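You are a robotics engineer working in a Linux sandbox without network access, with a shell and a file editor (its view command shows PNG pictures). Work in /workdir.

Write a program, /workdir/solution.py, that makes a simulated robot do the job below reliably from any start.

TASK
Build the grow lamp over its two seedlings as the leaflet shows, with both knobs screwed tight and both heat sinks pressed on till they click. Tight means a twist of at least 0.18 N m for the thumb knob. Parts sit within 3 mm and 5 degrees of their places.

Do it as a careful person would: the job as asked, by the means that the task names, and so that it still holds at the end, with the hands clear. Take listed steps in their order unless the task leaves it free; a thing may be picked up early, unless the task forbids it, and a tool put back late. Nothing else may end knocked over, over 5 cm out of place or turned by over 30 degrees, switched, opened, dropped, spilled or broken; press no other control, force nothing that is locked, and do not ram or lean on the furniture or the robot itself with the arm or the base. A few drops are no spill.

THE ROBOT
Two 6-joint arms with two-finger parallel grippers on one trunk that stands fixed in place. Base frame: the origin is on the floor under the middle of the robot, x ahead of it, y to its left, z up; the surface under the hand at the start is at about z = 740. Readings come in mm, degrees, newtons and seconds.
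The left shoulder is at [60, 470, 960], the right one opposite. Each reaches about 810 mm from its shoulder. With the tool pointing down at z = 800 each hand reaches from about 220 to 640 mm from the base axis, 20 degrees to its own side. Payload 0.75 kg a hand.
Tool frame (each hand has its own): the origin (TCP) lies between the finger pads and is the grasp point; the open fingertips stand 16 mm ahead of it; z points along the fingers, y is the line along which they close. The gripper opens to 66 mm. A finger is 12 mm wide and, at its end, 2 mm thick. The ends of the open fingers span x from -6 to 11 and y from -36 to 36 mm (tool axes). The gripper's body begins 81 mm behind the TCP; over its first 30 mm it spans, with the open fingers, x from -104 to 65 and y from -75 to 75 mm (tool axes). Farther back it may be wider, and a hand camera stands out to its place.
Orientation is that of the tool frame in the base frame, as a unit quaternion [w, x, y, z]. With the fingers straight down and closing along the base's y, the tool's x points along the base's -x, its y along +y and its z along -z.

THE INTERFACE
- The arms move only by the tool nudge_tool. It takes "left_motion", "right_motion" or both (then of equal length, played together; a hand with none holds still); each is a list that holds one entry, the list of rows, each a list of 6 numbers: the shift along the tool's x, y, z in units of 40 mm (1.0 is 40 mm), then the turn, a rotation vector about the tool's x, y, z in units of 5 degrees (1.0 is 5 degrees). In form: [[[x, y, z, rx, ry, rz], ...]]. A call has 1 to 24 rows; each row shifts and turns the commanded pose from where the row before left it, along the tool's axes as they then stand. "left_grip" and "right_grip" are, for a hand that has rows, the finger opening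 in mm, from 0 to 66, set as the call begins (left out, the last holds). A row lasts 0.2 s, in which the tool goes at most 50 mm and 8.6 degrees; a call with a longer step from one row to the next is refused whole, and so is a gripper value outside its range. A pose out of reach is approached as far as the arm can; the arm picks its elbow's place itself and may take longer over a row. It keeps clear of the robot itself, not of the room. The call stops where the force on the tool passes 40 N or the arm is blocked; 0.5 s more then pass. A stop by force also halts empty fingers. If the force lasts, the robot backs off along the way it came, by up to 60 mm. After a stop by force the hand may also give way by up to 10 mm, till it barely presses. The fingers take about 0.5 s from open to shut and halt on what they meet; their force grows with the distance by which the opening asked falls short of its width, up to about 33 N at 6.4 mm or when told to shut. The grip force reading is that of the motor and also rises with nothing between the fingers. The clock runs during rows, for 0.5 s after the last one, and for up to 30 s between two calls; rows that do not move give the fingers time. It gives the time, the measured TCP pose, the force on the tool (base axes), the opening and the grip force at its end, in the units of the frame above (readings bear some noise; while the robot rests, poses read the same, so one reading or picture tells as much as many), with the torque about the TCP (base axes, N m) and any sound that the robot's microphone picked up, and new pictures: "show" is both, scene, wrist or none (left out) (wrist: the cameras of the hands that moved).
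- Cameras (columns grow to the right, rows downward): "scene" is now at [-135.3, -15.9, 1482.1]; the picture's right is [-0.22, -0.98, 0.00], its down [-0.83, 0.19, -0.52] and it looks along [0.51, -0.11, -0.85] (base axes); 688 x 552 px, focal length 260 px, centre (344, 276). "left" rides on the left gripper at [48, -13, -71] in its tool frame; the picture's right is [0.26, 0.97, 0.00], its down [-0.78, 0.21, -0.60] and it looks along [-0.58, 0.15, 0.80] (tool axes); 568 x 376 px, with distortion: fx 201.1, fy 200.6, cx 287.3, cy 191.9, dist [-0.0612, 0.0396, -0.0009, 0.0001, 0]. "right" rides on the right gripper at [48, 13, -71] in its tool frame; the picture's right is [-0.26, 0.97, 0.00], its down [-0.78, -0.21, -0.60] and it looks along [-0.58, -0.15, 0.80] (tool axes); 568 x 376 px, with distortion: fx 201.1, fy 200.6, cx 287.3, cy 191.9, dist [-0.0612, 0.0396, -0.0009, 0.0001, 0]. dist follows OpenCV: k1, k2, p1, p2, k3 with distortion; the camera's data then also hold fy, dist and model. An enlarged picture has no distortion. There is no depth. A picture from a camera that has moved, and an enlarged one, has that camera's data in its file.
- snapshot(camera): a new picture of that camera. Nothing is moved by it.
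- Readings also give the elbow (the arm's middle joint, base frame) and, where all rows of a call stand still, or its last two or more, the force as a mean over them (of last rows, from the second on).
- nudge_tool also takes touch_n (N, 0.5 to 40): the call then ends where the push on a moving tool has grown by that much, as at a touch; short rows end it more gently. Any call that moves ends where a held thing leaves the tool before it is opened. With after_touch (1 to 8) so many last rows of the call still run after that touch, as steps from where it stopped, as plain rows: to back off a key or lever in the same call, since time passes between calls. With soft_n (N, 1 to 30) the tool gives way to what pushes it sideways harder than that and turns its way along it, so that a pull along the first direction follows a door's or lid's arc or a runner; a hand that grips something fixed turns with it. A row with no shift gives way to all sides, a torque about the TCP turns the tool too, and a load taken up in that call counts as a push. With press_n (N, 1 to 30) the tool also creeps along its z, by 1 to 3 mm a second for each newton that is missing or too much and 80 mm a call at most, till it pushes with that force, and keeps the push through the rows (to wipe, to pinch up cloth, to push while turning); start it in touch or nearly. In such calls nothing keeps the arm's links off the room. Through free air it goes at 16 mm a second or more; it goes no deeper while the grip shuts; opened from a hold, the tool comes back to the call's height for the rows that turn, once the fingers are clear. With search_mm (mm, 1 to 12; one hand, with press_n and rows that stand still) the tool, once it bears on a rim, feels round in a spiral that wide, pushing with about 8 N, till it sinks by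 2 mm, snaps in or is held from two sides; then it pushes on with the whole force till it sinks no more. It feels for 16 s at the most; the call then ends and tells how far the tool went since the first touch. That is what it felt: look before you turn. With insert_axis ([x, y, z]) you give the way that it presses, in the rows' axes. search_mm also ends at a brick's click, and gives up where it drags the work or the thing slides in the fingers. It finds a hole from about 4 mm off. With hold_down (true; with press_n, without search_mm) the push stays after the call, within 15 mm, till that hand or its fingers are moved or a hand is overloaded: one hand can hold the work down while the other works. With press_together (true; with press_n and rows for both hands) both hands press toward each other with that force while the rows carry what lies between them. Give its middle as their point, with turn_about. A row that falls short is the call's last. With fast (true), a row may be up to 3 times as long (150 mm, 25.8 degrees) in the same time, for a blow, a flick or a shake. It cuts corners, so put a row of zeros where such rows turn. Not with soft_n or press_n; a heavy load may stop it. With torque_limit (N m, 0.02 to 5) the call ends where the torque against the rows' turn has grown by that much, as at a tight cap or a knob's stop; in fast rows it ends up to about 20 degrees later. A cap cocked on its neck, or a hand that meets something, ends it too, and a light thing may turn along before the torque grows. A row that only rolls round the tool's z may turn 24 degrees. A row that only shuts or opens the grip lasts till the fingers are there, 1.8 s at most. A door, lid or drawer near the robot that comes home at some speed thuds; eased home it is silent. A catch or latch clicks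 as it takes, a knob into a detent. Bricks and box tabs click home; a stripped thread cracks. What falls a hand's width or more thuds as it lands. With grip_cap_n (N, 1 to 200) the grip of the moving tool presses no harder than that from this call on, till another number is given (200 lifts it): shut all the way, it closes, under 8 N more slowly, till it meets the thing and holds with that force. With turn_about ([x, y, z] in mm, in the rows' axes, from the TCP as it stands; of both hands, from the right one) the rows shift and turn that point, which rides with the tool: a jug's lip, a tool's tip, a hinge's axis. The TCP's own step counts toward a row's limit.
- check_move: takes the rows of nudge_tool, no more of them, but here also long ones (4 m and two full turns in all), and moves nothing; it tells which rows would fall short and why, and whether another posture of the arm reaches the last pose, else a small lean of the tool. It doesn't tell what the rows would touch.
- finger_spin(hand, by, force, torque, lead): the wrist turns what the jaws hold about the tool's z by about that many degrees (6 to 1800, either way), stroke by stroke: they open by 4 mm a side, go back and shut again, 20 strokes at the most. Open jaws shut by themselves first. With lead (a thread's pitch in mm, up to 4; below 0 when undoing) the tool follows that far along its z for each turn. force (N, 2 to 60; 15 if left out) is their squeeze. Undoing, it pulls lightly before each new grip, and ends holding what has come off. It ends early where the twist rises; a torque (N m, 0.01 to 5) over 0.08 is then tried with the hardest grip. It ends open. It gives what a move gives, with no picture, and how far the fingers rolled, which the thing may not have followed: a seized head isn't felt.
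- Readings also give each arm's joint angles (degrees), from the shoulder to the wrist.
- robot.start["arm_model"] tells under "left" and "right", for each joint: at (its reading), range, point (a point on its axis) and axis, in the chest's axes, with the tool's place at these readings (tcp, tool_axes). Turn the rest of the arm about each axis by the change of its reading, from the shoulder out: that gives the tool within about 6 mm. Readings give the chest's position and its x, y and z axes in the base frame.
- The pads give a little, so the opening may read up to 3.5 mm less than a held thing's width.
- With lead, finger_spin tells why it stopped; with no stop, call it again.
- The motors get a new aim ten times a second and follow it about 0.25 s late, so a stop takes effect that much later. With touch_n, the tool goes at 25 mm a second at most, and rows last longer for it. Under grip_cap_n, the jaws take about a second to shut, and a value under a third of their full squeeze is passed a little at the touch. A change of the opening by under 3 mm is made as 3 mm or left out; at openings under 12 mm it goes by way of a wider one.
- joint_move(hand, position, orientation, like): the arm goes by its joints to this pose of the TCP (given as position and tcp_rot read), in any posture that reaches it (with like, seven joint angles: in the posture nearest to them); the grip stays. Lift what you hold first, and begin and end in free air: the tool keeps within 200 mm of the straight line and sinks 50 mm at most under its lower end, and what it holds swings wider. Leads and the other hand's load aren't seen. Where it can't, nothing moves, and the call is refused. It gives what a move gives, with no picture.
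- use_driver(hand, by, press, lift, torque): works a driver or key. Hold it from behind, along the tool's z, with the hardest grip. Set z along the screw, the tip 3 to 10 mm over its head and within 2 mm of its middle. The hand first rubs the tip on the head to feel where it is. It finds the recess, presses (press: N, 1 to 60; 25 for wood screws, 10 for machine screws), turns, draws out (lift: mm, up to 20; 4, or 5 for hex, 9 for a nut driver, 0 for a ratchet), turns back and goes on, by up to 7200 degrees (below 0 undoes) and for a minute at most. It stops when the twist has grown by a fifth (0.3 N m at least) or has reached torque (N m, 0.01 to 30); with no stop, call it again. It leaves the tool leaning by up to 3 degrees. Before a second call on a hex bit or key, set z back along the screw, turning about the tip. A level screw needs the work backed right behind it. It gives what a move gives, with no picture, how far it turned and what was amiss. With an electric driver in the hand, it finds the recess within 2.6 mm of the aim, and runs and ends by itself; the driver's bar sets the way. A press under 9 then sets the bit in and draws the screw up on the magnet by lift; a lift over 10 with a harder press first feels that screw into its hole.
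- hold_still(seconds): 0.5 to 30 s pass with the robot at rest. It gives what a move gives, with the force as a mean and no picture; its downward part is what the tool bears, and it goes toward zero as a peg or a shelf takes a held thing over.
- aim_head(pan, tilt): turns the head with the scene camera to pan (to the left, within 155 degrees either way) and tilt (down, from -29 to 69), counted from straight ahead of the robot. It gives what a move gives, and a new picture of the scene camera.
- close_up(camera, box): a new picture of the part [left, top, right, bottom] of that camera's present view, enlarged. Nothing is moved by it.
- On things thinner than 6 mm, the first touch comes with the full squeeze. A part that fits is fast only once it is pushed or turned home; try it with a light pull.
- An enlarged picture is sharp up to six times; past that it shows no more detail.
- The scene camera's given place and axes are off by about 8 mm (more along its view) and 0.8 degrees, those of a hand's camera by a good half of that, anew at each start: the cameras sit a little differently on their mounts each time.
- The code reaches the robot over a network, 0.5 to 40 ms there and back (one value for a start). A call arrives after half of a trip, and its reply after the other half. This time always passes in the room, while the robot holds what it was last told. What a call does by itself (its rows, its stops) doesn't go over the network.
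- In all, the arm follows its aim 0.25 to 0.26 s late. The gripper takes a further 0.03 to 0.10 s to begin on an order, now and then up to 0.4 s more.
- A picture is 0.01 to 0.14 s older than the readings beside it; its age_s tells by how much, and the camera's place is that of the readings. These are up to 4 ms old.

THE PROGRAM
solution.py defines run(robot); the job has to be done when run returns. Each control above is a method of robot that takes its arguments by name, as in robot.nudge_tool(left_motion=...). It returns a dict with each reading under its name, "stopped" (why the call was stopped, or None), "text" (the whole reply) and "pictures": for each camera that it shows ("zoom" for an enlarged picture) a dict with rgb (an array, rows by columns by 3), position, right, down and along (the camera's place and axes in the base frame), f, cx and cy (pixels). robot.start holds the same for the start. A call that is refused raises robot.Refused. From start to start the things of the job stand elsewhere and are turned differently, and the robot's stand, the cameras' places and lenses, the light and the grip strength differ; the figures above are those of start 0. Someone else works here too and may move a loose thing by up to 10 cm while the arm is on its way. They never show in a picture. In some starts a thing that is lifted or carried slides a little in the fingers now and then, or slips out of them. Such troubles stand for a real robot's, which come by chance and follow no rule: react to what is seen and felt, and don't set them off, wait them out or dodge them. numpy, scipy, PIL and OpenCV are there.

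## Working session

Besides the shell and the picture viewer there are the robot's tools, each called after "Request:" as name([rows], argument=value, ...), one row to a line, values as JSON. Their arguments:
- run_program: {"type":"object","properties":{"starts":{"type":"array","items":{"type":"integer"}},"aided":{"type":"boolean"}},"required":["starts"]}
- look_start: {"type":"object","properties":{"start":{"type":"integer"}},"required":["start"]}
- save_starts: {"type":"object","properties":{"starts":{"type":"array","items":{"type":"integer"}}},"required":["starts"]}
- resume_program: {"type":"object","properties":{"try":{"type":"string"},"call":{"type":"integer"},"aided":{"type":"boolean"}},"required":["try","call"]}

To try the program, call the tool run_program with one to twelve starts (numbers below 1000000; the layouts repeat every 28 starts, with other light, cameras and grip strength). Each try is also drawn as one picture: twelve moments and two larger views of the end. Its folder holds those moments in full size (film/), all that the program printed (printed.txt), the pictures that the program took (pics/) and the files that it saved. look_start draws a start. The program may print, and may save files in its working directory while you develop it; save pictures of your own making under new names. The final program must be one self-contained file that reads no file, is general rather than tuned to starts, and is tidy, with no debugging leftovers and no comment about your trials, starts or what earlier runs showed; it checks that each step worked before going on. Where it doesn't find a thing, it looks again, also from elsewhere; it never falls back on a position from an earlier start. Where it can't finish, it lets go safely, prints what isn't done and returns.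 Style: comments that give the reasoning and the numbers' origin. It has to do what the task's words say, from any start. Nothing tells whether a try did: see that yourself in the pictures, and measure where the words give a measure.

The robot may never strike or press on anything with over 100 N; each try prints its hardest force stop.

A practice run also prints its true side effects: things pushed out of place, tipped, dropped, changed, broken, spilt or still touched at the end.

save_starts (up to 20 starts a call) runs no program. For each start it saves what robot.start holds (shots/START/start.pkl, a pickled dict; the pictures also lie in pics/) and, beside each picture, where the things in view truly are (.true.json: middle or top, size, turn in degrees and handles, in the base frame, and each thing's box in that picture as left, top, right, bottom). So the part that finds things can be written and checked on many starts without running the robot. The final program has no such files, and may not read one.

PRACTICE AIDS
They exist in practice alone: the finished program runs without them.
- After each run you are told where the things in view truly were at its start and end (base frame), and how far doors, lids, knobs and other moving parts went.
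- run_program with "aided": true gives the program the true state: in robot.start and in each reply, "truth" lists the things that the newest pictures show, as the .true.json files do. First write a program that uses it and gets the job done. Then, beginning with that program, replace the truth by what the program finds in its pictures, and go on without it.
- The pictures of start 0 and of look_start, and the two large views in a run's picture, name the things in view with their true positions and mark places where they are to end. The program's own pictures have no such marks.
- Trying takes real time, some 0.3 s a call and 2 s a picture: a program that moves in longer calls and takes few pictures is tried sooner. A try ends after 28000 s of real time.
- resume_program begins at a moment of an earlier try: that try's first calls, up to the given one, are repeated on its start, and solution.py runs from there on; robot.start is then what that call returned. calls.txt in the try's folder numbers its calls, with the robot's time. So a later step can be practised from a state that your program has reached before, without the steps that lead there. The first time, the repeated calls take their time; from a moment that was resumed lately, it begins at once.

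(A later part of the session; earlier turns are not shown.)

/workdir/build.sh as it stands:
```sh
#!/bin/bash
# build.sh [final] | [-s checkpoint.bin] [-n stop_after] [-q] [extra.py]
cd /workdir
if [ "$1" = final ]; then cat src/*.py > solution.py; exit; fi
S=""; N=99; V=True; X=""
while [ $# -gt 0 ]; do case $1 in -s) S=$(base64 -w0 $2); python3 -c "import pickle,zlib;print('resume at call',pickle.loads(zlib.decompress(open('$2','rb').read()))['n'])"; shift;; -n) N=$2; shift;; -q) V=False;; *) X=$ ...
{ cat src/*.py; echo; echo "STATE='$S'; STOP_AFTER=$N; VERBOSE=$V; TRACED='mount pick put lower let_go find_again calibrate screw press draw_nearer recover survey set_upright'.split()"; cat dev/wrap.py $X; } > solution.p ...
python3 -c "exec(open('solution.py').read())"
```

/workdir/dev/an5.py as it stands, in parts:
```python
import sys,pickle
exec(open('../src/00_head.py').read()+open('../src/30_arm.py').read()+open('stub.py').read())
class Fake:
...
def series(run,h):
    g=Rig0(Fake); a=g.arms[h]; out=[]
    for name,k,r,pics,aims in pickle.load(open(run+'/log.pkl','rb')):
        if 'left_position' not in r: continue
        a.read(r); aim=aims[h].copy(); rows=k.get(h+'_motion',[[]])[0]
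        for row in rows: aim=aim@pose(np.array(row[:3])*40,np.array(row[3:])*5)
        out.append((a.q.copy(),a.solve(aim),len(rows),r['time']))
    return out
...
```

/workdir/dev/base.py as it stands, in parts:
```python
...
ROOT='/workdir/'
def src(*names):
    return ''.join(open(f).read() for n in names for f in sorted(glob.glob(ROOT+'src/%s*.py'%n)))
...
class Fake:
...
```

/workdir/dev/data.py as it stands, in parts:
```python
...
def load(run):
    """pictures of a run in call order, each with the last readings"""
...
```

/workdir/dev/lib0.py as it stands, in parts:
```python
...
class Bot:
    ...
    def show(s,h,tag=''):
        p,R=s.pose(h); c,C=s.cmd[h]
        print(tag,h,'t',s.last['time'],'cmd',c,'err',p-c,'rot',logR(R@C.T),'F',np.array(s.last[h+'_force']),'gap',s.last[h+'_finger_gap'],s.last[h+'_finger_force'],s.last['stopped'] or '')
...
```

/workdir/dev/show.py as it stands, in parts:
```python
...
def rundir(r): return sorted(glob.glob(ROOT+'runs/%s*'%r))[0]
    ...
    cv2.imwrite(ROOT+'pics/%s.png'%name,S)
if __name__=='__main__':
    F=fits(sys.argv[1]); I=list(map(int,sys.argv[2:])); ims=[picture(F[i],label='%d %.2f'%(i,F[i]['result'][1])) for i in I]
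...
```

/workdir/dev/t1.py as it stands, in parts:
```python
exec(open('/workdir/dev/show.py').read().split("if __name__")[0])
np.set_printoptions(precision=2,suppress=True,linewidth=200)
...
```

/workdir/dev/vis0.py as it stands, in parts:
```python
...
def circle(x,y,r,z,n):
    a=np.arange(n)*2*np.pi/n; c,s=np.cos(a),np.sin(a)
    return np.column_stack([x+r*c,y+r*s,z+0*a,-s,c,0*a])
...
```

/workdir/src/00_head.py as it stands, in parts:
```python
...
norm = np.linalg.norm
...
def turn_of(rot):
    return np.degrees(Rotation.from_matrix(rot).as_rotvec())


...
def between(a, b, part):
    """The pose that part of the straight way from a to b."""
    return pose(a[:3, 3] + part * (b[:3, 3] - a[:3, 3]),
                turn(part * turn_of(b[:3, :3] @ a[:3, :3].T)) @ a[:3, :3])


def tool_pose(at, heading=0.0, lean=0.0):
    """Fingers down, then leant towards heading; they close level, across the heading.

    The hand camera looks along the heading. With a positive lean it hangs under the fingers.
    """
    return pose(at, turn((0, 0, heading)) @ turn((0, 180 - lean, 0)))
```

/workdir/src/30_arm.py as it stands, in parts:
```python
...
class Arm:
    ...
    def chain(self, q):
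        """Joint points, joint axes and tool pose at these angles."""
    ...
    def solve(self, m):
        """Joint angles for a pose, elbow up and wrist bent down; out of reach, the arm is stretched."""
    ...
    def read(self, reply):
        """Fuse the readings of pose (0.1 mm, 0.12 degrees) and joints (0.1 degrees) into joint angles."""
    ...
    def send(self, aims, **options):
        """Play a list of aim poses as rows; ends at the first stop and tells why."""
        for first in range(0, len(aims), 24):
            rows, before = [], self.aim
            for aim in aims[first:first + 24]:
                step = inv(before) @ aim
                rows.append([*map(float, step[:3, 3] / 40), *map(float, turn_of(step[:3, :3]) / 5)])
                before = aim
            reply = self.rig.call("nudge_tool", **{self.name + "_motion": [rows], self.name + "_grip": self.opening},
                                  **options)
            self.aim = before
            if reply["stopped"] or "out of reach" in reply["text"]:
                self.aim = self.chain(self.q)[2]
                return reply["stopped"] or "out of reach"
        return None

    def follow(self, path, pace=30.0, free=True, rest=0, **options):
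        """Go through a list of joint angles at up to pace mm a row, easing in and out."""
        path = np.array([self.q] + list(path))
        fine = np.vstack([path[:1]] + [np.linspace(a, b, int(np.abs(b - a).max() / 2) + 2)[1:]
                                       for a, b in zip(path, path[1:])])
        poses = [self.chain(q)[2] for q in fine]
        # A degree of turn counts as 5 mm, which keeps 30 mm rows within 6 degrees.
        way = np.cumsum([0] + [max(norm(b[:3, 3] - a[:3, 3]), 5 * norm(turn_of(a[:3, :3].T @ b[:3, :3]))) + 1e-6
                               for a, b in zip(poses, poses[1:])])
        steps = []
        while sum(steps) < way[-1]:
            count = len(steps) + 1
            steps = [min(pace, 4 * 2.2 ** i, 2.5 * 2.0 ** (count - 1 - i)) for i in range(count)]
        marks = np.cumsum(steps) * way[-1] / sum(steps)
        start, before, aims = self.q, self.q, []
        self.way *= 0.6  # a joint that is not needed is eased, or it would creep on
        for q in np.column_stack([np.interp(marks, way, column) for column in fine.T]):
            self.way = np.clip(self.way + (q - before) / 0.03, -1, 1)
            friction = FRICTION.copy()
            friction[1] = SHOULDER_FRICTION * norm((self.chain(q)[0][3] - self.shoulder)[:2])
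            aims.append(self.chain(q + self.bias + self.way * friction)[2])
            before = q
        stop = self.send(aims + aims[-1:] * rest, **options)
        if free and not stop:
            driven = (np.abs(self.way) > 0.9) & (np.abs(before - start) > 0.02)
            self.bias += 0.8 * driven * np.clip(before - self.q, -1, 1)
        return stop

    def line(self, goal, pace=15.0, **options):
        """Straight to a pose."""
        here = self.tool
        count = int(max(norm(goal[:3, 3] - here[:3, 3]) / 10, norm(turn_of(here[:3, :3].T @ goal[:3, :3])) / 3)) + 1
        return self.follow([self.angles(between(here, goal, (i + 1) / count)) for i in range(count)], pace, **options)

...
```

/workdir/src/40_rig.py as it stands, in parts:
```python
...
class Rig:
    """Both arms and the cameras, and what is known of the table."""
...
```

```bash
cd /workdir && cat > dev/joints.py <<'E'
# joints.py run arm first last : aim less angle, and angle change, per call
exec(open('/workdir/dev/show.py').read().split("if __name__")[0]); exec(src('40'))
np.set_printoptions(precision=2,suppress=True,linewidth=200,formatter={'float':lambda x:'%6.2f'%x})
L=pickle.load(open(rundir(sys.argv[1])+'/log.pkl','rb')); k='RL'.index(sys.argv[2]); a=Rig(Fake(0)).arms[k]
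n0=int(open(rundir(sys.argv[1])+'/out.txt').read().split()[0]); n0=n0 if n0>10 else 0
pq=pa=None
for i in range(len(L)-1):
    n=n0+i+1; q=L[i][3][k][0]; aim=a.solve(L[i+1][3][k][1])
    if int(sys.argv[3])<=n<=int(sys.argv[4]) and pq is not None and L[i][0]=='nudge_tool' and a.name+'_motion' in L[i][1]:
        print(n,len(L[i][1][a.name+'_motion'][0]),'daim',aim-pa,'dq',q-pq,'aim-q',aim-q)
    pq,pa=q,aim
E
python3 dev/joints.py 012 L 148 176; python3 dev/joints.py 011 R 48 56;  python3 dev/joints.py 011 R 113 118
```

```text
148 3 daim [ -0.89   1.13  -1.24   0.04  -0.78  -0.43] dq [ -0.65   1.16  -0.63   0.16  -0.49  -0.39] aim-q [ -0.13   0.63  -0.19  -0.49  -0.67   0.13]
149 7 daim [ -0.10   5.11   2.64   0.57  -7.04  -1.10] dq [ -0.07   5.15   1.63   0.35  -6.93  -0.82] aim-q [ -0.16   0.59   0.82  -0.27  -0.78  -0.15]
150 2 daim [  0.11   0.60  -0.42  -0.28  -0.05   0.22] dq [  0.02   0.48   0.06   0.01  -0.38  -0.01] aim-q [ -0.08   0.71   0.35  -0.56  -0.46   0.07]
151 4 daim [  0.00   0.00   0.00   0.00   0.00   0.00] dq [ -0.02   0.10  -0.01  -0.31  -0.10   0.09] aim-q [ -0.06   0.61   0.36  -0.25  -0.36  -0.02]
152 5 daim [  0.04  -5.24  -1.36  -1.05   4.35   1.05] dq [ -0.01  -2.75  -0.90  -0.77   4.20   0.63] aim-q [ -0.01  -1.87  -0.10  -0.53  -0.20   0.40]
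153 15 daim [ 20.72  23.63 -46.41  -7.51  24.76  41.27] dq [ 20.59  21.82 -47.99  -7.91  25.63  41.39] aim-q [  0.11  -0.06   1.48  -0.13  -1.07   0.28]
156 7 daim [ -5.41  -4.34   7.33   1.97  -6.17  -5.65] dq [ -5.10  -1.96   7.68   1.80  -6.50  -5.42] aim-q [ -0.20  -2.44   1.12   0.04  -0.74   0.05]
157 2 daim [ -0.05   2.71   0.11  -0.53  -0.36   0.45] dq [ -0.04   0.00   0.41  -0.41  -0.60   0.31] aim-q [ -0.21   0.26   0.82  -0.08  -0.50   0.20]
158 2 daim [  0.06   0.24  -0.09   0.62  -0.26  -0.42] dq [  0.01   0.45   0.06   0.58  -0.34  -0.01] aim-q [ -0.16   0.05   0.67  -0.04  -0.43  -0.22]
159 1 daim [  0.04  -2.61  -0.03  -0.72   0.06  -0.11] dq [ -0.01  -0.01   0.02  -0.49   0.31  -0.27] aim-q [ -0.10  -2.54   0.61  -0.27  -0.68  -0.06]
160 1 daim [  0.00   0.53  -0.85   0.59   0.37   0.41] dq [  0.03  -0.01  -0.93   0.02   0.49   0.33] aim-q [ -0.13  -2.00   0.70   0.31  -0.80   0.03]
161 2 daim [  0.04   2.32   0.04   0.06   0.52  -0.48] dq [  0.01  -0.03   0.04   0.20  -0.06  -0.24] aim-q [ -0.10   0.35   0.69   0.17  -0.22  -0.21]
162 4 daim [ -0.15   0.45   1.71  -0.19  -1.63   0.19] dq [ -0.06   0.58   1.29   0.11  -1.11  -0.08] aim-q [ -0.19   0.22   1.11  -0.12  -0.74   0.07]
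163 2 daim [  0.12   0.46   0.28  -0.25  -0.74   0.19] dq [ -0.02   0.24   0.45  -0.01  -0.92  -0.00] aim-q [ -0.05   0.44   0.94  -0.37  -0.56   0.25]
164 1 daim [ -0.03  -0.67   0.27   0.21   0.19  -0.19] dq [  0.00  -0.00   0.02   0.00   0.01   0.00] aim-q [ -0.08  -0.23   1.20  -0.16  -0.38   0.06]
165 2 daim [  0.00   0.00   0.00   0.00   0.00   0.00] dq [ -0.03  -0.00   0.03   0.25   0.11   0.02] aim-q [ -0.05  -0.23   1.17  -0.41  -0.49   0.05]
166 8 daim [ -0.03  -5.66  -5.02   0.53   8.56  -0.35] dq [ -0.05  -3.42  -4.31  -0.14   8.51  -0.00] aim-q [ -0.03  -2.46   0.46   0.27  -0.43  -0.30]
168 13 daim [-17.80  -2.59  -9.81   0.60  20.99  13.45] dq [-17.70  -2.78 -10.75   1.22  21.54  12.91] aim-q [ -0.13  -2.27   1.39  -0.34  -0.98   0.24]
170 3 daim [  0.33   4.28  -2.79  -0.87   0.68   1.92] dq [  0.12   1.85  -1.73  -0.82   0.16   1.89] aim-q [  0.08   0.15   0.33  -0.39  -0.47   0.27]
171 8 daim [ -0.23   0.04  12.17   0.67 -12.03   0.05] dq [  0.02   0.21  11.37   0.46 -11.63   0.27] aim-q [ -0.17  -0.02   1.13  -0.19  -0.87   0.05]
172 1 daim [  0.08  -0.32   0.42  -0.57  -0.56  -0.24] dq [ -0.01   0.02   0.81  -0.28  -0.98   0.01] aim-q [ -0.08  -0.36   0.74  -0.47  -0.45  -0.20]
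173 1 daim [  0.01  -0.28  -1.17   0.09   0.81  -0.08] dq [ -0.02   0.06  -1.02   0.01   0.76  -0.01] aim-q [ -0.06  -0.70   0.60  -0.40  -0.40  -0.26]
174 2 daim [ -0.00  -0.12   1.12   0.07  -0.55  -0.08] dq [  0.01  -0.06   0.68   0.15  -0.41  -0.48] aim-q [ -0.08  -0.75   1.04  -0.48  -0.54   0.13]
175 4 daim [  0.00   0.00   0.00   0.00   0.00   0.00] dq [ -0.02  -0.06   0.34   0.03  -0.38  -0.01] aim-q [ -0.05  -0.70   0.71  -0.51  -0.15   0.14]
48 2 daim [  0.45   0.51  -1.18  -0.11  -0.07   0.34] dq [  0.26   0.87  -1.13  -0.24   0.21   0.19] aim-q [  0.20   0.05   0.34  -0.05  -0.46   0.07]
49 2 daim [ -0.08  -2.57   1.58   0.51  -0.70   0.18] dq [  0.02  -0.02   1.14   0.32  -0.65  -0.01] aim-q [  0.10  -2.50   0.77   0.13  -0.51   0.26]
50 2 daim [  0.00   0.53  -0.12  -0.70  -0.44   0.23] dq [ -0.01  -0.02  -0.01  -0.44  -0.06   0.10] aim-q [  0.12  -1.95   0.67  -0.12  -0.89   0.39]
51 1 daim [ -0.02   0.28  -0.11   0.57  -0.29   0.13] dq [ -0.01  -0.04   0.27   0.29  -1.00   0.46] aim-q [  0.11  -1.63   0.29   0.15  -0.17   0.07]
52 1 daim [ -0.02   0.14   0.21  -0.51   0.63  -0.60] dq [  0.04  -0.01   0.03  -0.28   0.41  -0.17] aim-q [  0.05  -1.47   0.48  -0.07   0.05  -0.36]
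53 1 daim [  0.04   0.10  -0.01   0.05  -0.54   0.10] dq [  0.02  -0.01  -0.01   0.02   0.11  -0.48] aim-q [  0.06  -1.37   0.47  -0.04  -0.60   0.21]
54 1 daim [  0.02   0.06  -0.03   0.07  -0.17   0.24] dq [  0.03   0.04  -0.04  -0.11  -0.44   0.57] aim-q [  0.05  -1.35   0.48   0.14  -0.33  -0.11]
55 3 daim [ -0.20   2.26  -0.56   0.48  -0.44  -0.57] dq [ -0.06   0.27   0.09   0.32  -0.51  -0.59] aim-q [ -0.09   0.65  -0.16   0.30  -0.26  -0.09]
56 2 daim [  0.09  -3.62  -0.03  -0.06   1.03  -0.29] dq [ -0.02  -0.55  -0.41   0.10   1.02  -0.30] aim-q [  0.01  -2.42   0.22   0.15  -0.25  -0.08]
113 7 daim [  0.37   2.16   5.45  -0.66  -7.28   0.58] dq [ -0.01   2.35   4.24  -0.18  -6.61   0.07] aim-q [  0.07  -0.14   1.52  -0.02  -0.95   0.37]
114 2 daim [ -0.04  -0.33   0.39   0.22  -0.61  -0.23] dq [  0.01   0.26  -0.01  -0.02   0.02   0.01] aim-q [  0.01  -0.74   1.91   0.21  -1.58   0.14]
115 1 daim [  0.06  -0.05   0.14   0.04  -0.38  -0.04] dq [  0.03  -0.02   0.83  -0.28  -1.18   0.15] aim-q [  0.05  -0.77   1.22   0.53  -0.78  -0.05]
116 2 daim [ -0.06  -0.21  -1.16   0.41   0.77  -0.21] dq [  0.01   0.06  -0.32   0.19   0.26   0.00] aim-q [ -0.02  -1.03   0.38   0.75  -0.27  -0.26]
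117 1 daim [ -0.02  -0.05  -0.24   0.14   0.25  -0.09] dq [  0.02   0.01  -0.43  -0.02   0.35   0.00] aim-q [ -0.07  -1.09   0.58   0.92  -0.37  -0.35]
118 1 daim [  0.00  -0.06   0.90   0.09  -0.08  -0.05] dq [ -0.01  -0.05   0.83   0.53  -0.23   0.01] aim-q [ -0.06  -1.11   0.65   0.48  -0.21  -0.42]
```

```bash
cd /workdir && python3 - <<'E'
p='src/30_arm.py'; s=open(p).read()
s=s.replace('''        """Play a list of aim poses as rows; ends at the first stop and tells why."""
''','''        """Play a list of aim poses as rows; ends at the first stop and tells why."""
        aims = [between(a, b, (i + 1) / count) for a, b in zip([self.aim] + aims, aims)
                for count in [int(span_of(a, b) / 42) + 1] for i in range(count)]  # a row's limit is 43
''')
s=s.replace('''        # A degree of turn counts as 5 mm, which keeps 30 mm rows within 6 degrees.
        way = np.cumsum([0] + [max(norm(b[:3, 3] - a[:3, 3]), 5 * norm(turn_of(a[:3, :3].T @ b[:3, :3]))) + 1e-6
                               for a, b in zip(poses, poses[1:])])
''','''        way = np.cumsum([0] + [span_of(a, b) + 1e-6 for a, b in zip(poses, poses[1:])])
''')
s=s.replace('''        count = int(max(norm(goal[:3, 3] - here[:3, 3]) / 10, norm(turn_of(here[:3, :3].T @ goal[:3, :3])) / 3)) + 1
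''','''        count = int(span_of(here, goal) / 10) + 1
''')
open(p,'w').write(s)
p='src/00_head.py'; s=open(p).read()
s=s.replace('''def tool_pose(''','''def span_of(a, b):
    """The length of that way; a degree of turn counts as 5 mm."""
    return max(norm(b[:3, 3] - a[:3, 3]), 5 * norm(turn_of(a[:3, :3].T @ b[:3, :3])))


def tool_pose(''')
open(p,'w').write(s)
E
./build.sh -s runs/012_start0/cp_3.bin
```

```text
resume at call 167
```

Request:
resume_program(try="012_start0", call=167, aided=true)

```text
start 0: the program ran to its end; ended at 464 s after 145 calls; force stops 0; side effects: none; picture: runs/013_start0/film.png
truly, at the start (base frame, mm): lamp base middle [445.0, -40.0, 759.0], turned -90.0 degrees; pot saucer middle [315.0, -71.0, 757.0], turned -102.0 degrees; lamp bar middle [556.0, -50.0, 747.0], turned -91.0 degrees; square post middle [537.0, 171.0, 832.0], turned -104.0 degrees; seedling pot middle [309.0, 104.0, 780.0], turned 62.0 degrees; lamp shade middle [663.0, -270.0, 762.0], turned -71.0 degrees; light module middle [365.0, 189.0, 749.0], turned 5.0 degrees; square post middle [601.0, 154.0, 832.0], turned -104.0 degrees; seedling pot middle [457.0, 178.0, 780.0], turned -167.0 degrees; lamp shade middle [366.0, -366.0, 762.0], turned 135.0 degrees; light module middle [293.0, -300.0, 749.0], turned 141.0 degrees; thumb knob middle [497.0, -312.0, 753.0], turned 81.0 degrees; heat sink middle [475.0, -232.0, 755.0], turned -110.0 degrees; thumb knob middle [558.0, -252.0, 753.0], turned 113.0 degrees; heat sink middle [340.0, -228.0, 755.0], turned 150.0 degrees; post holder middle [569.0, 163.0, 754.0], turned -104.0 degrees
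truly, at the end (base frame, mm): lamp base middle [445.0, -40.0, 759.0], turned -90.0 degrees; pot saucer middle [445.0, -39.0, 771.0], turned -90.0 degrees; lamp bar middle [445.0, -39.0, 901.0], turned -90.0 degrees; square post middle [445.0, -158.0, 836.0], turned -180.0 degrees; seedling pot middle [446.0, -92.0, 798.0], turned 45.0 degrees; lamp shade middle [663.0, -270.0, 762.0], turned -71.0 degrees; light module middle [365.0, 189.0, 749.0], turned 5.0 degrees; square post middle [445.0, 78.0, 836.0], turned -180.0 degrees; seedling pot middle [445.0, 13.0, 798.0], turned -149.0 degrees; lamp shade middle [366.0, -366.0, 762.0], turned 135.0 degrees; light module middle [293.0, -300.0, 749.0], turned 141.0 degrees; thumb knob middle [497.0, -312.0, 753.0], turned 81.0 degrees; heat sink middle [475.0, -232.0, 755.0], turned -110.0 degrees; thumb knob middle [558.0, -252.0, 753.0], turned 113.0 degrees; heat sink middle [340.0, -228.0, 755.0], turned 150.0 degrees; brown carton right bottom flap middle [335.0, 530.0, 744.0], turned to -0.0 degrees (shut 90.0, open 0.0)
truly, parts that move: brown carton back bottom flap turns from 90 (shut) to 0 (open) degrees: 0 at the start, 0 to 0 on the way, 0 at the end; brown carton right bottom flap turns from 90 (shut) to 0 (open) degrees: -0 at the start, -0 to -0 on the way, -0 at the end
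```

```bash
cd /workdir && cut -c1-150 $(ls -d runs/* | tail -1)/out.txt
```

```text
 167     0 mount post place[ 449 -161  755]
 167     0   plan post[537 171 750] place[ 449 -161  755] -> (6.89,L,(90,0,0),spot[320   0 740],(270,0,0))
 167     0   plan post[601 154 750] place[ 449 -161  755] -> (inf,R,None,place[ 449 -161  755],None)
 167     0   pick L post[537 171 750] (90,0,0)
 169   227     fit#0 post 0.81 [540.28 168.53 750.59] yaw -101.7 tilt 0.2 d [ 1.6  3.8  0.6 -0.   0.2  2.3]
 170   230     line z936.6 err [-0.35 -0.13 -1.25] [ 0.14  0.04 -0.09] F [-16.6, 10.7, -4.7] 40.0
 170   230     settle 0 err [-0.35 -0.13  0.75] [ 0.14  0.04 -0.09]
 171   232     line z875.6 err [-0.88  0.18 -0.63] [-0.18  0.06  0.22] F [3.3, -2.6, 4.9] 40.0
 176   236     settle 5 err [ 0.23 -0.23  0.88] [-0.26 -0.39 -0.02]
 177   238     grip (0, 200, 4) 19.2 33.1
 178   239     line z902.8 err [-0.04  0.24 -0.37] [0.01 0.06 0.04] F [-0.3, -0.3, -6.0] 19.2
 178   239   put L spot[320   0 740] (270,0,0)
 180   244     fit#1 post 0.48 [314.91  -0.86 757.99] yaw -135.8 tilt 1.5 d [ 0.8  3.5 -0.9 -0.2 -1.8 -0.1]
 180   244     lower L spot[320   0 740] [323.5   2.2 863.1]
 181   245       line z872.1 err [ 2.15  2.05 -1.44] [ 0.06 -0.16  0.31] F [7.3, -13.9, -2.0] 19.0
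 182   246       line z868.1 err [ 1.76 -2.32  0.36] [-0.28 -0.36  0.1 ] F [-6.0, 12.3, -1.1] 19.0
 186   249       settle 4 err [ 0.11  0.24 -0.4 ] [ 0.23 -0.48  0.02]
 187   250       line z862.1 err [ 1.24 -2.18  2.26] [-0.39 -0.35  0.05] F [-1.4, 2.1, 4.8] 19.0
 187   250   let_go L post
 189   252     grip (40,) 40.0 0.2
 190   254     line z935.3 err [ 1.26 -0.84  0.98] [-0.51 -0.29 -0.06] F [-1.1, 0.9, -5.1] 40.0
 191   254     fit#2 post 0.57 [327.28  -4.92 741.21] yaw -135.7 tilt 0.4 d [-2.5  4.6 -0.2 -0.5 -0.  -0.6]
 191   254   sits L post[327  -5 741] spot[320   0 740] -> False
 191   254   plan post[327  -5 741] place[ 449 -161  755] -> (0.54,R,(180,0,0),place[ 449 -161  755],(90,0,0))
 191   254   plan post[601 154 750] place[ 449 -161  755] -> (9.82,L,(90,20,0),spot[ 320 -120  740],(270,20,0))
 191   254   pick R post[327  -5 741] (180,0,0)
 194   265     fit#3 post 0.69 [328.96  -3.23 740.57] yaw -137.9 tilt 0.4 d [-2.4 -0.  -0.6 -0.6 -0.1 -2.2]
 195   267     line z926.6 err [-2.26  1.41 -1.45] [-0.2   0.14  0.  ] F [-1.7, -1.7, 2.9] 39.8
 196   268     settle 1 err [-0.07  0.09  0.16] [-0.23  0.15 -0.04]
 197   270     line z865.6 err [ 0.91 -0.22  0.92] [ 0.02  0.01 -0.25] F [1.6, 3.5, 2.5] 39.8
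 199   271     settle 2 err [ 0.53 -0.52  0.71] [ 0.17 -0.07 -0.05]
 200   273     grip (0, 200, 4) 19.2 33.1
 201   274     line z892.3 err [-0.78 -1.09 -5.88] [-0.33  0.17 -0.08] F [0.4, -1.3, -6.9] 19.2
 201   274   put R place[ 449 -161  755] (90,0,0)
 203   279     fit#4 post 0.84 [ 448.86 -184.39  792.93] yaw -179.1 tilt 0.7 d [-1.1 -0.4 -0.7 -0.2 -0.6  1.2]
 204   279     fit#5 base 0.95 [447.89 -42.84 740.86] yaw -90.1 tilt 0.4 d [ 0.  -1.6  0.2 -0.  -0.  -0. ]
 204   279     lower R place[ 448 -161  755] [ 446.  -160.6  877.6]
 205   280       line z910.1 err [-1.58 -0.17 -0.47] [-0.02  0.26 -0.01] F [-10.2, -9.1, -2.3] 19.0
 206   281       line z906.1 err [ 0.04  0.59 -0.07] [ 0.16 -0.07 -0.06] F [0.9, 0.0, 3.1] 19.0
 210   284       settle 4 err [-0.32 -0.68 -0.58] [ 0.02  0.24 -0.  ]
 211   285       line z896.1 err [ 0.53 -0.36  0.71] [-0.04  0.18 -0.04] F [2.0, 1.4, 3.2] 19.0
 212   287       line z887.1 err [ 0.48 -0.34  0.9 ] [-0.11  0.12 -0.04] F [2.3, 1.5, 3.1] 19.0
 213   288       line z876.6 err [0.71 0.07 0.5 ] [-0.12  0.12 -0.14] F [2.7, 1.2, 4.0] 19.0
 213   288   let_go R post
 215   290     grip (40,) 40.0 0.2
 216   293     line z947.9 err [-0.73  0.41 -3.22] [-0.17  0.57  0.28] F [-1.3, 0.3, -6.4] 40.0
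 217   293     fit#6 post 0.88 [ 449.41 -161.22  751.33] yaw -179.6 tilt 0.6 d [-1.   0.4 -3.1 -0.4 -0.3  0.7]
 217   293   sits R post[ 449 -161  751] place[ 448 -161  755] -> False
 217   293   plan post[ 449 -161  751] place[ 448 -161  755] -> (0.73,R,(180,0,0),place[ 448 -161  755],(90,0,0))
 217   293   plan post[601 154 750] place[ 448 -161  755] -> (11.78,L,(90,20,0),spot[320   0 740],(270,20,0))
 217   293   pick R post[ 449 -161  751] (180,0,0)
 219   296     fit#7 post 0.89 [ 448.84 -161.05  751.3 ] yaw -179.3 tilt 0.5 d [ 0.6 -0.2 -0.   0.1  0.   0.3]
 220   297     line z937.3 err [ 0.57 -0.51  0.6 ] [ 0.03  0.01 -0.26] F [-2.2, -1.5, 1.0] 40.0
 220   297     settle 0 err [ 0.57 -0.51  2.6 ] [ 0.03  0.01 -0.26]
 221   300     line z876.3 err [ 0.45 -1.   -0.38] [-0.1  -0.25  0.08] F [-4.4, -5.0, 1.1] 40.0
 222   300     settle 1 err [ 0.11 -0.18  0.23] [ 0.   -0.06 -0.  ]
 223   302     grip (0, 200, 4) 19.0 33.0
 224   304     line z902.1 err [-3.41 -1.18 -4.74] [-0.29  0.65  0.03] F [0.1, -0.7, -7.2] 19.0
 224   304   put R place[ 448 -161  755] (90,0,0)
 226   306     fit#8 post 0.80 [ 447.12 -185.49  792.72] yaw -180.0 tilt 0.4 d [-0.3 -0.1  2.3 -0.4  0.2 -0.1]
 227   306     fit#9 base 0.95 [447.66 -42.8  740.71] yaw -90.1 tilt 0.5 d [-0.  -0.1 -0.2 -0.   0.   0. ]
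 227   306     lower R place[ 448 -161  755] [ 446.3 -160.4  873.5]
 228   307       line z906.0 err [ 0.6  -1.54  1.43] [ 0.   -0.29 -0.03] F [-9.8, -8.9, -2.0] 19.0
 229   308       line z902.0 err [-0.37  2.89  0.66] [ 0.31 -0.08 -0.08] F [-9.7, -7.7, -2.1] 19.0
 233   312       settle 4 err [0.81 0.14 0.07] [ 0.38 -0.16 -0.17]
 234   313       line z892.0 err [3.13 0.35 3.54] [ 0.27 -0.51 -0.25] F [-0.7, -1.4, 2.9] 19.0
 239   335       stir 0.8 err [2.34 1.08 2.06] [ 0.42 -0.01 -0.24] F [10.2, 7.9, -1.5]
 240   336       line z883.0 err [4.45 0.62 4.34] [ 0.37 -0.49 -0.29] F [2.4, 1.9, 3.3] 19.0
 245   359       stir 0.8 err [ 2.81 -0.12  1.35] [ 0.35 -0.09 -0.11] F [9.4, 9.6, -2.2]
 246   360       line z872.5 err [3.92 0.16 4.13] [ 0.35 -0.41 -0.11] F [1.4, 1.2, 1.9] 19.0
 251   382       stir 0.8 err [3.7  0.03 2.83] [ 0.39 -0.3   0.11] F [5.1, 6.6, -3.3]
 251   382   let_go R post
 253   384     grip (40,) 40.0 0.0
 254   387     line z946.5 err [ 2.14 -1.84  0.58] [0.33 0.01 0.34] F [-1.9, 0.3, -4.9] 40.0
 255   387     fit#10 post 0.89 [ 449.1  -161.02  754.45] yaw 179.5 tilt 0.2 d [ 2.1  0.3 -2.5  0.5  0.1 -0.6]
 255   387   sits R post[ 449 -161  754] place[ 448 -161  755] -> True
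 255   387 CHECKPOINT 4 call 255
 255   387 mount post place[448  75 755]
 255   387   plan post[601 154 750] place[448  75 755] -> (3.96,L,(90,20,0),place[448  75 755],(0,20,0))
 255   387   pick L post[601 154 750] (90,20,0)
 258   395     fit#11 post 0.84 [606.37 152.85 748.58] yaw -104.3 tilt 0.4 d [-0.2  5.5 -1.4  0.1  0.4 -0.3]
 259   397     line z935.7 err [-0.73 -3.92  1.85] [-0.27 -0.15 -0.04] F [-7.2, 3.2, 0.5] 40.0
 260   398     settle 1 err [-1.21 -0.32 -3.17] [0.12 0.61 0.03]
 261   400     line z874.7 err [0.89 0.61 1.9 ] [-0.06 -0.05 -0.  ] F [2.5, -1.8, 3.9] 40.0
 266   405     settle 5 err [ 0.41 -0.69  0.42] [-0.39 -0.19 -0.35]
 267   406     grip (0, 200, 4) 19.2 33.0
 268   408     line z901.7 err [-3.02 -0.3  -3.78] [-0.03  0.55 -0.18] F [-0.5, 0.6, -6.2] 19.2
 268   408   put L place[448  75 755] (0,20,0)
 270   413     fit#12 post 0.92 [472.33  75.92 796.41] yaw 178.6 tilt 1.0 d [ 1.   2.2  0.8 -0.7 -0.4 -1.1]
 271   413     fit#13 base 0.75 [448.04 -40.34 740.09] yaw -90.2 tilt 0.2 d [-2.5  0.4 -0.7  0.3 -0.  -0.1]
 271   413     lower L place[449  78 755] [451.6  78.9 877. ]
 272   414       line z909.5 err [ 1.05  0.63 -1.53] [ 0.07 -0.21  0.12] F [11.0, -9.1, -1.8] 19.0
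 273   416       line z905.5 err [-2.24  0.6  -0.83] [ 0.1   0.29 -0.11] F [-4.9, 4.5, -0.4] 19.0
 277   419       settle 4 err [0.36 0.09 0.94] [ 0.2  -0.03  0.4 ]
 278   420       line z895.5 err [-1.1   0.32  0.12] [ 0.1   0.29 -0.11] F [1.7, -1.9, 2.0] 19.0
 279   421       line z886.5 err [-1.04  0.18  0.3 ] [0.07 0.27 0.02] F [3.1, -1.6, 2.4] 19.0
 280   422       line z876.0 err [-1.12  0.3   0.55] [0.08 0.28 0.07] F [1.6, -2.4, 2.4] 19.0
 280   422   let_go L post
 282   424     grip (40,) 40.0 0.1
 283   427     line z947.5 err [-0.47  0.57 -0.07] [ 0.19  0.21 -0.3 ] F [-0.9, 0.8, -4.8] 40.0
 284   427     fit#14 post 0.78 [448.76  75.96 754.13] yaw -179.4 tilt 0.5 d [-1.3  1.8 -0.1  0.5  0.3  1.1]
 284   427   sits L post[449  76 754] place[449  78 755] -> True
 284   427 CHECKPOINT 5 call 284
 284   427 mount bar place[448 -42 894]
 284   427   plan bar[556 -50 740] place[448 -42 894] -> (12.26,R,(180,10,90),place[448 -42 894],(180,10,90))
 284   427   pick R bar[556 -50 740] (180,10,90)
 287   437     fit#15 bar 0.92 [560.65 -53.08 740.09] yaw -91.4 tilt 0.2 d [ 3.   4.7  0.1 -0.2 -0.  -0.4]
 288   439     line z776.9 err [-0.95  1.88 -1.03] [ 0.11  0.24 -0.37] F [-15.9, -9.3, 1.7] 66.0
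 289   440     settle 1 err [ 0.79 -0.16  0.69] [-0.51 -0.26 -0.06]
 290   441     line z762.4 err [-0.82 -0.34  0.04] [0.01 0.1  0.03] F [4.1, 2.1, 2.4] 66.0
 293   444     settle 3 err [-0.74  0.03 -0.63] [ 0.69 -0.17  0.05]
 294   445     grip (0, 200, 4) 51.5 32.8
 295   447     line z790.3 err [-1.13 -2.6  -8.42] [-0.52  0.52 -0.07] F [0.6, 0.1, -8.4] 51.5
 295   447   put R place[448 -42 894] (180,10,90)
 297   450     fit#16 bar 0.90 [500.67 -70.15 929.23] yaw -90.3 tilt 0.7 d [-0.1 -0.1  2.3  0.1 -0.1  0.2]
 298   450     fit#17 post 0.61 [ 449.44 -161.42  754.79] yaw 179.8 tilt 0.2 d [-0.4  0.3  0.3  0.  -0.   0.3]
 299   450     fit#18 post 0.84 [448.78  75.25 753.23] yaw -179.6 tilt 0.3 d [-0.5  1.1 -0.9 -0.1 -0.2 -0.2]
 299   450     lower R place[449 -43 894] [ 448.9 -133.3  911.9]
 300   452       line z944.9 err [-0.08 -0.57  1.93] [0.32 0.21 0.24] F [13.2, 9.2, -1.2] 51.5
 301   453       line z940.9 err [0.26 0.23 1.14] [ 0.34 -0.12 -0.13] F [3.9, 2.1, 2.0] 51.5
 305   456       settle 4 err [ 0.25 -0.26 -0.25] [-0.25 -0.01 -0.36]
 306   458       line z930.9 err [-0.31  0.93  1.06] [ 0.06 -0.18  0.08] F [1.1, 1.1, 2.7] 51.5
 307   459       line z921.9 err [-0.36  0.67  0.35] [-0.06 -0.11  0.06] F [1.9, 1.4, 2.3] 51.5
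 308   460       line z910.9 err [0.12 1.09 1.51] [ 0.11 -0.19  0.  ] F [0.5, -0.1, 3.3] 51.5
 308   460   let_go R bar
 310   463     grip (66.0,) 66.0 0.1
 311   464     line z936.6 err [-0.23 -0.04 -1.76] [-0.07  0.1   0.22] F [0.4, -0.3, -5.4] 66.0
 312   464     fit#19 bar 0.89 [449.44 -41.81 893.98] yaw -89.9 tilt 0.4 d [ 0.4  0.9 -0.4 -0.5 -0.2 -0.1]
 312   464   sits R bar[449 -42 894] place[449 -43 894] -> True
 312   464 CHECKPOINT 6 call 312
 312   464 cpu 12
```

```bash
cd /workdir && cat > dev/t2.py <<'E'
exec(open('/workdir/dev/show.py').read().split("if __name__")[0]); exec(src('40'))
np.set_printoptions(precision=2,suppress=True,linewidth=200,formatter={'float':lambda x:'%6.2f'%x})
g=Rig(Fake(0)); D={0:[],1:[]}
for run in ('011','012','013'):
    L=pickle.load(open(rundir(run)+'/log.pkl','rb'))
    for i in range(1,len(L)-1):
        for k,a in enumerate(g.arms):
            if L[i][0]!='nudge_tool' or a.name+'_motion' not in L[i][1]: continue
            q=L[i][3][k][0]; aim=a.solve(L[i+1][3][k][1]); r=L[i][2]
            pts,ax,m=a.chain(q); J=np.vstack([np.cross(ax,m[:3,3]-pts).T/1000,ax.T])
            tau=J.T@np.r_[r[a.name+'_force'],r[a.name+'_torque']]
            D[k].append(np.r_[q,aim-q,tau,q-L[i-1][3][k][0],r['time'],r[a.name+'_finger_gap']])
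pickle.dump(D,open('/tmp/D.pkl','wb'))
W=np.full((800,1500,3),255,np.uint8)
for k in (0,1):
    A=np.array(D[k]); 
    for j in range(6):
        x,y=A[:,6+j],A[:,12+j]; c=np.polyfit(x,y,1); res=y-np.polyval(c,x)
        mv=A[:,18+j]
        print(k,j,'k %.3f off %.2f res(deg) %.2f'%(c[0],-c[1]/c[0],res.std()/abs(c[0])),' tau up %.3f+-%.3f down %.3f+-%.3f'%(y[mv>.5].mean(),y[mv>.5].std(),y[mv<-.5].mean(),y[mv<-.5].std()))
        for xx,yy,m_ in zip(x,y,mv):
            cv2.circle(W,(int(j*250+10+230*(xx-x.min())/np.ptp(x)),int(k*400+10+380*(yy-y.min())/np.ptp(y))),2,(0,0,255) if m_>.3 else (255,0,0) if m_<-.3 else (0,160,0),-1)
cv2.imwrite(ROOT+'pics/a.png',W)
E
python3 dev/t2.py
```

```text
0 0 k -0.300 off -0.25 res(deg) 1.41  tau up -0.734+-0.667 down 0.173+-0.347
0 1 k -0.849 off -0.33 res(deg) 2.04  tau up -0.489+-2.069 down 1.190+-1.783
0 2 k -2.405 off 0.35 res(deg) 0.91  tau up -1.885+-1.568 down 1.722+-2.153
0 3 k -0.082 off -0.24 res(deg) 1.85  tau up 0.106+-0.160 down -0.000+-0.166
0 4 k -0.560 off 0.10 res(deg) 3.03  tau up -0.119+-1.922 down -0.306+-1.530
0 5 k 0.004 off -0.09 res(deg) 6.60  tau up -0.009+-0.022 down 0.010+-0.030
1 0 k -0.158 off 0.16 res(deg) 2.38  tau up -0.283+-0.363 down 0.224+-0.573
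1 1 k -0.914 off -0.28 res(deg) 1.67  tau up -0.228+-1.793 down 0.836+-1.706
1 2 k -2.161 off 0.56 res(deg) 0.99  tau up -2.102+-0.976 down 1.711+-2.194
1 3 k -0.041 off -0.03 res(deg) 3.60  tau up 0.013+-0.166 down 0.007+-0.190
1 4 k -0.281 off 0.44 res(deg) 5.53  tau up 0.212+-1.762 down -0.498+-1.437
1 5 k -0.009 off -0.11 res(deg) 3.01  tau up -0.013+-0.028 down 0.003+-0.027
```

View /workdir/pics/a.png

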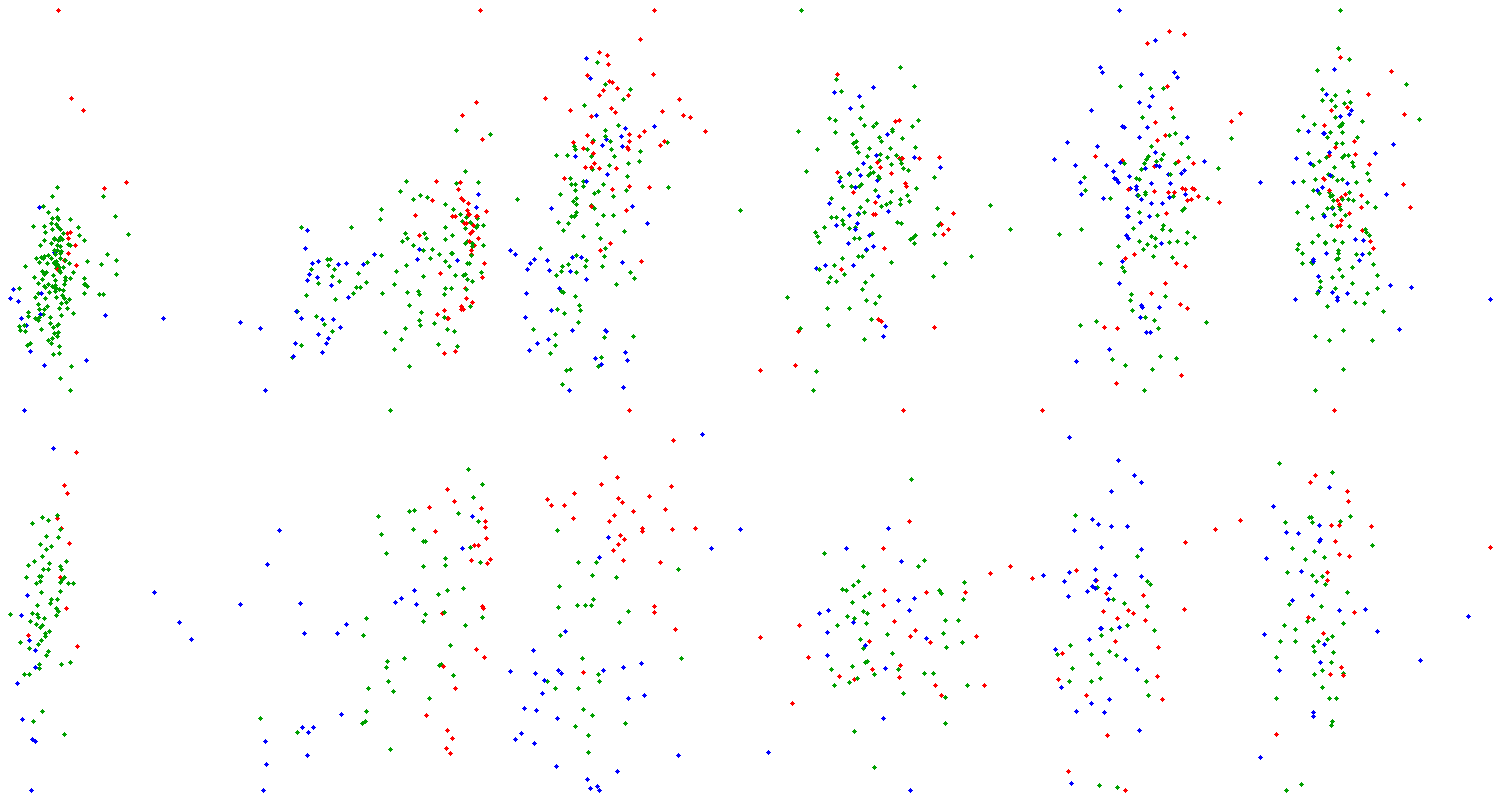

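```bash
cd /workdir && cat > dev/t2.py <<'E'
exec(open('/workdir/dev/show.py').read().split("if __name__")[0]); exec(src('40'))
np.set_printoptions(precision=2,suppress=True,linewidth=200,formatter={'float':lambda x:'%6.2f'%x})
g=Rig(Fake(0)); D={0:[],1:[]}
for run in ('011','012','013'):
    L=pickle.load(open(rundir(run)+'/log.pkl','rb'))
    for i in range(1,len(L)-1):
        for k,a in enumerate(g.arms):
            if L[i][0]!='nudge_tool' or a.name+'_motion' not in L[i][1]: continue
            q=L[i][3][k][0]; aim=a.solve(L[i+1][3][k][1]); r=L[i][2]
            if np.abs(aim-q).max()>3 or np.abs(L[i+1][3][k][0]-q).max()>8: continue
            pts,ax,m=a.chain(q); F=np.array(r[a.name+'_force']); T=np.array(r[a.name+'_torque'])
            J=np.cross(ax,m[:3,3]-pts).T/1000; Jw=np.cross(ax,pts[3]-pts).T/1000
            D[k].append(np.r_[q,aim-q,(Jw.T@F)[:3],(ax@T)[3:],q-L[i-1][3][k][0],J.T@F,T])
W=np.full((800,1500,3),255,np.uint8)
for k in (0,1):
    A=np.array(D[k]); print(A[:,30:].std(0))
    for j in range(6):
        x,y=A[:,6+j],A[:,12+j]; c=np.polyfit(x,y,1); res=y-np.polyval(c,x)
        mv=A[:,18+j]
        print(k,j,'k %.3f off %.2f corr %.2f (tcp %.2f)'%(c[0],-c[1]/c[0],np.corrcoef(x,y)[0,1],np.corrcoef(x,A[:,24+j])[0,1]),' tau up %.3f+-%.3f down %.3f+-%.3f'%(y[mv>.2].mean(),y[mv>.2].std(),y[mv<-.2].mean(),y[mv<-.2].std()))
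        for xx,yy,m_ in zip(x,y,mv):
            cv2.circle(W,(int(j*250+10+230*(xx-x.min())/np.ptp(x)),int(k*400+10+380*(yy-y.min())/np.ptp(y))),2,(0,0,255) if m_>.1 else (255,0,0) if m_<-.1 else (0,160,0),-1)
cv2.imwrite(ROOT+'pics/a.png',W)
E
python3 dev/t2.py
```

```text
[  0.16   0.17   0.04]
0 0 k -0.243 off -0.19 corr -0.17 (tcp -0.15)  tau up -0.268+-0.250 down 0.256+-0.258
0 1 k -1.701 off -0.55 corr -0.88 (tcp -0.42)  tau up -1.466+-1.324 down 2.288+-1.443
0 2 k -1.380 off 0.23 corr -0.52 (tcp -0.43)  tau up -0.929+-0.909 down 0.683+-1.119
0 3 k -0.040 off -0.23 corr -0.19 (tcp -0.10)  tau up -0.045+-0.056 down 0.036+-0.048
0 4 k -0.246 off -0.05 corr -0.38 (tcp -0.06)  tau up -0.119+-0.182 down 0.178+-0.162
0 5 k 0.003 off -0.13 corr 0.04 (tcp -0.03)  tau up -0.008+-0.022 down 0.008+-0.028
[  0.13   0.16   0.05]
1 0 k -0.081 off 0.45 corr -0.08 (tcp -0.11)  tau up -0.169+-0.273 down 0.179+-0.244
1 1 k -1.422 off -0.50 corr -0.89 (tcp -0.40)  tau up -1.268+-0.333 down 1.372+-1.494
1 2 k -1.041 off 0.38 corr -0.45 (tcp -0.42)  tau up -0.979+-0.456 down 0.658+-0.903
1 3 k -0.015 off -0.87 corr -0.11 (tcp -0.07)  tau up -0.041+-0.034 down 0.038+-0.031
1 4 k -0.240 off -0.12 corr -0.41 (tcp -0.01)  tau up -0.088+-0.197 down 0.188+-0.124
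1 5 k -0.008 off -0.03 corr -0.11 (tcp 0.18)  tau up -0.007+-0.026 down 0.002+-0.028
```

```bash
cd /workdir && python3 dev/show.py 013 1 6 10 16 17 18
```

```text
(no output)
```

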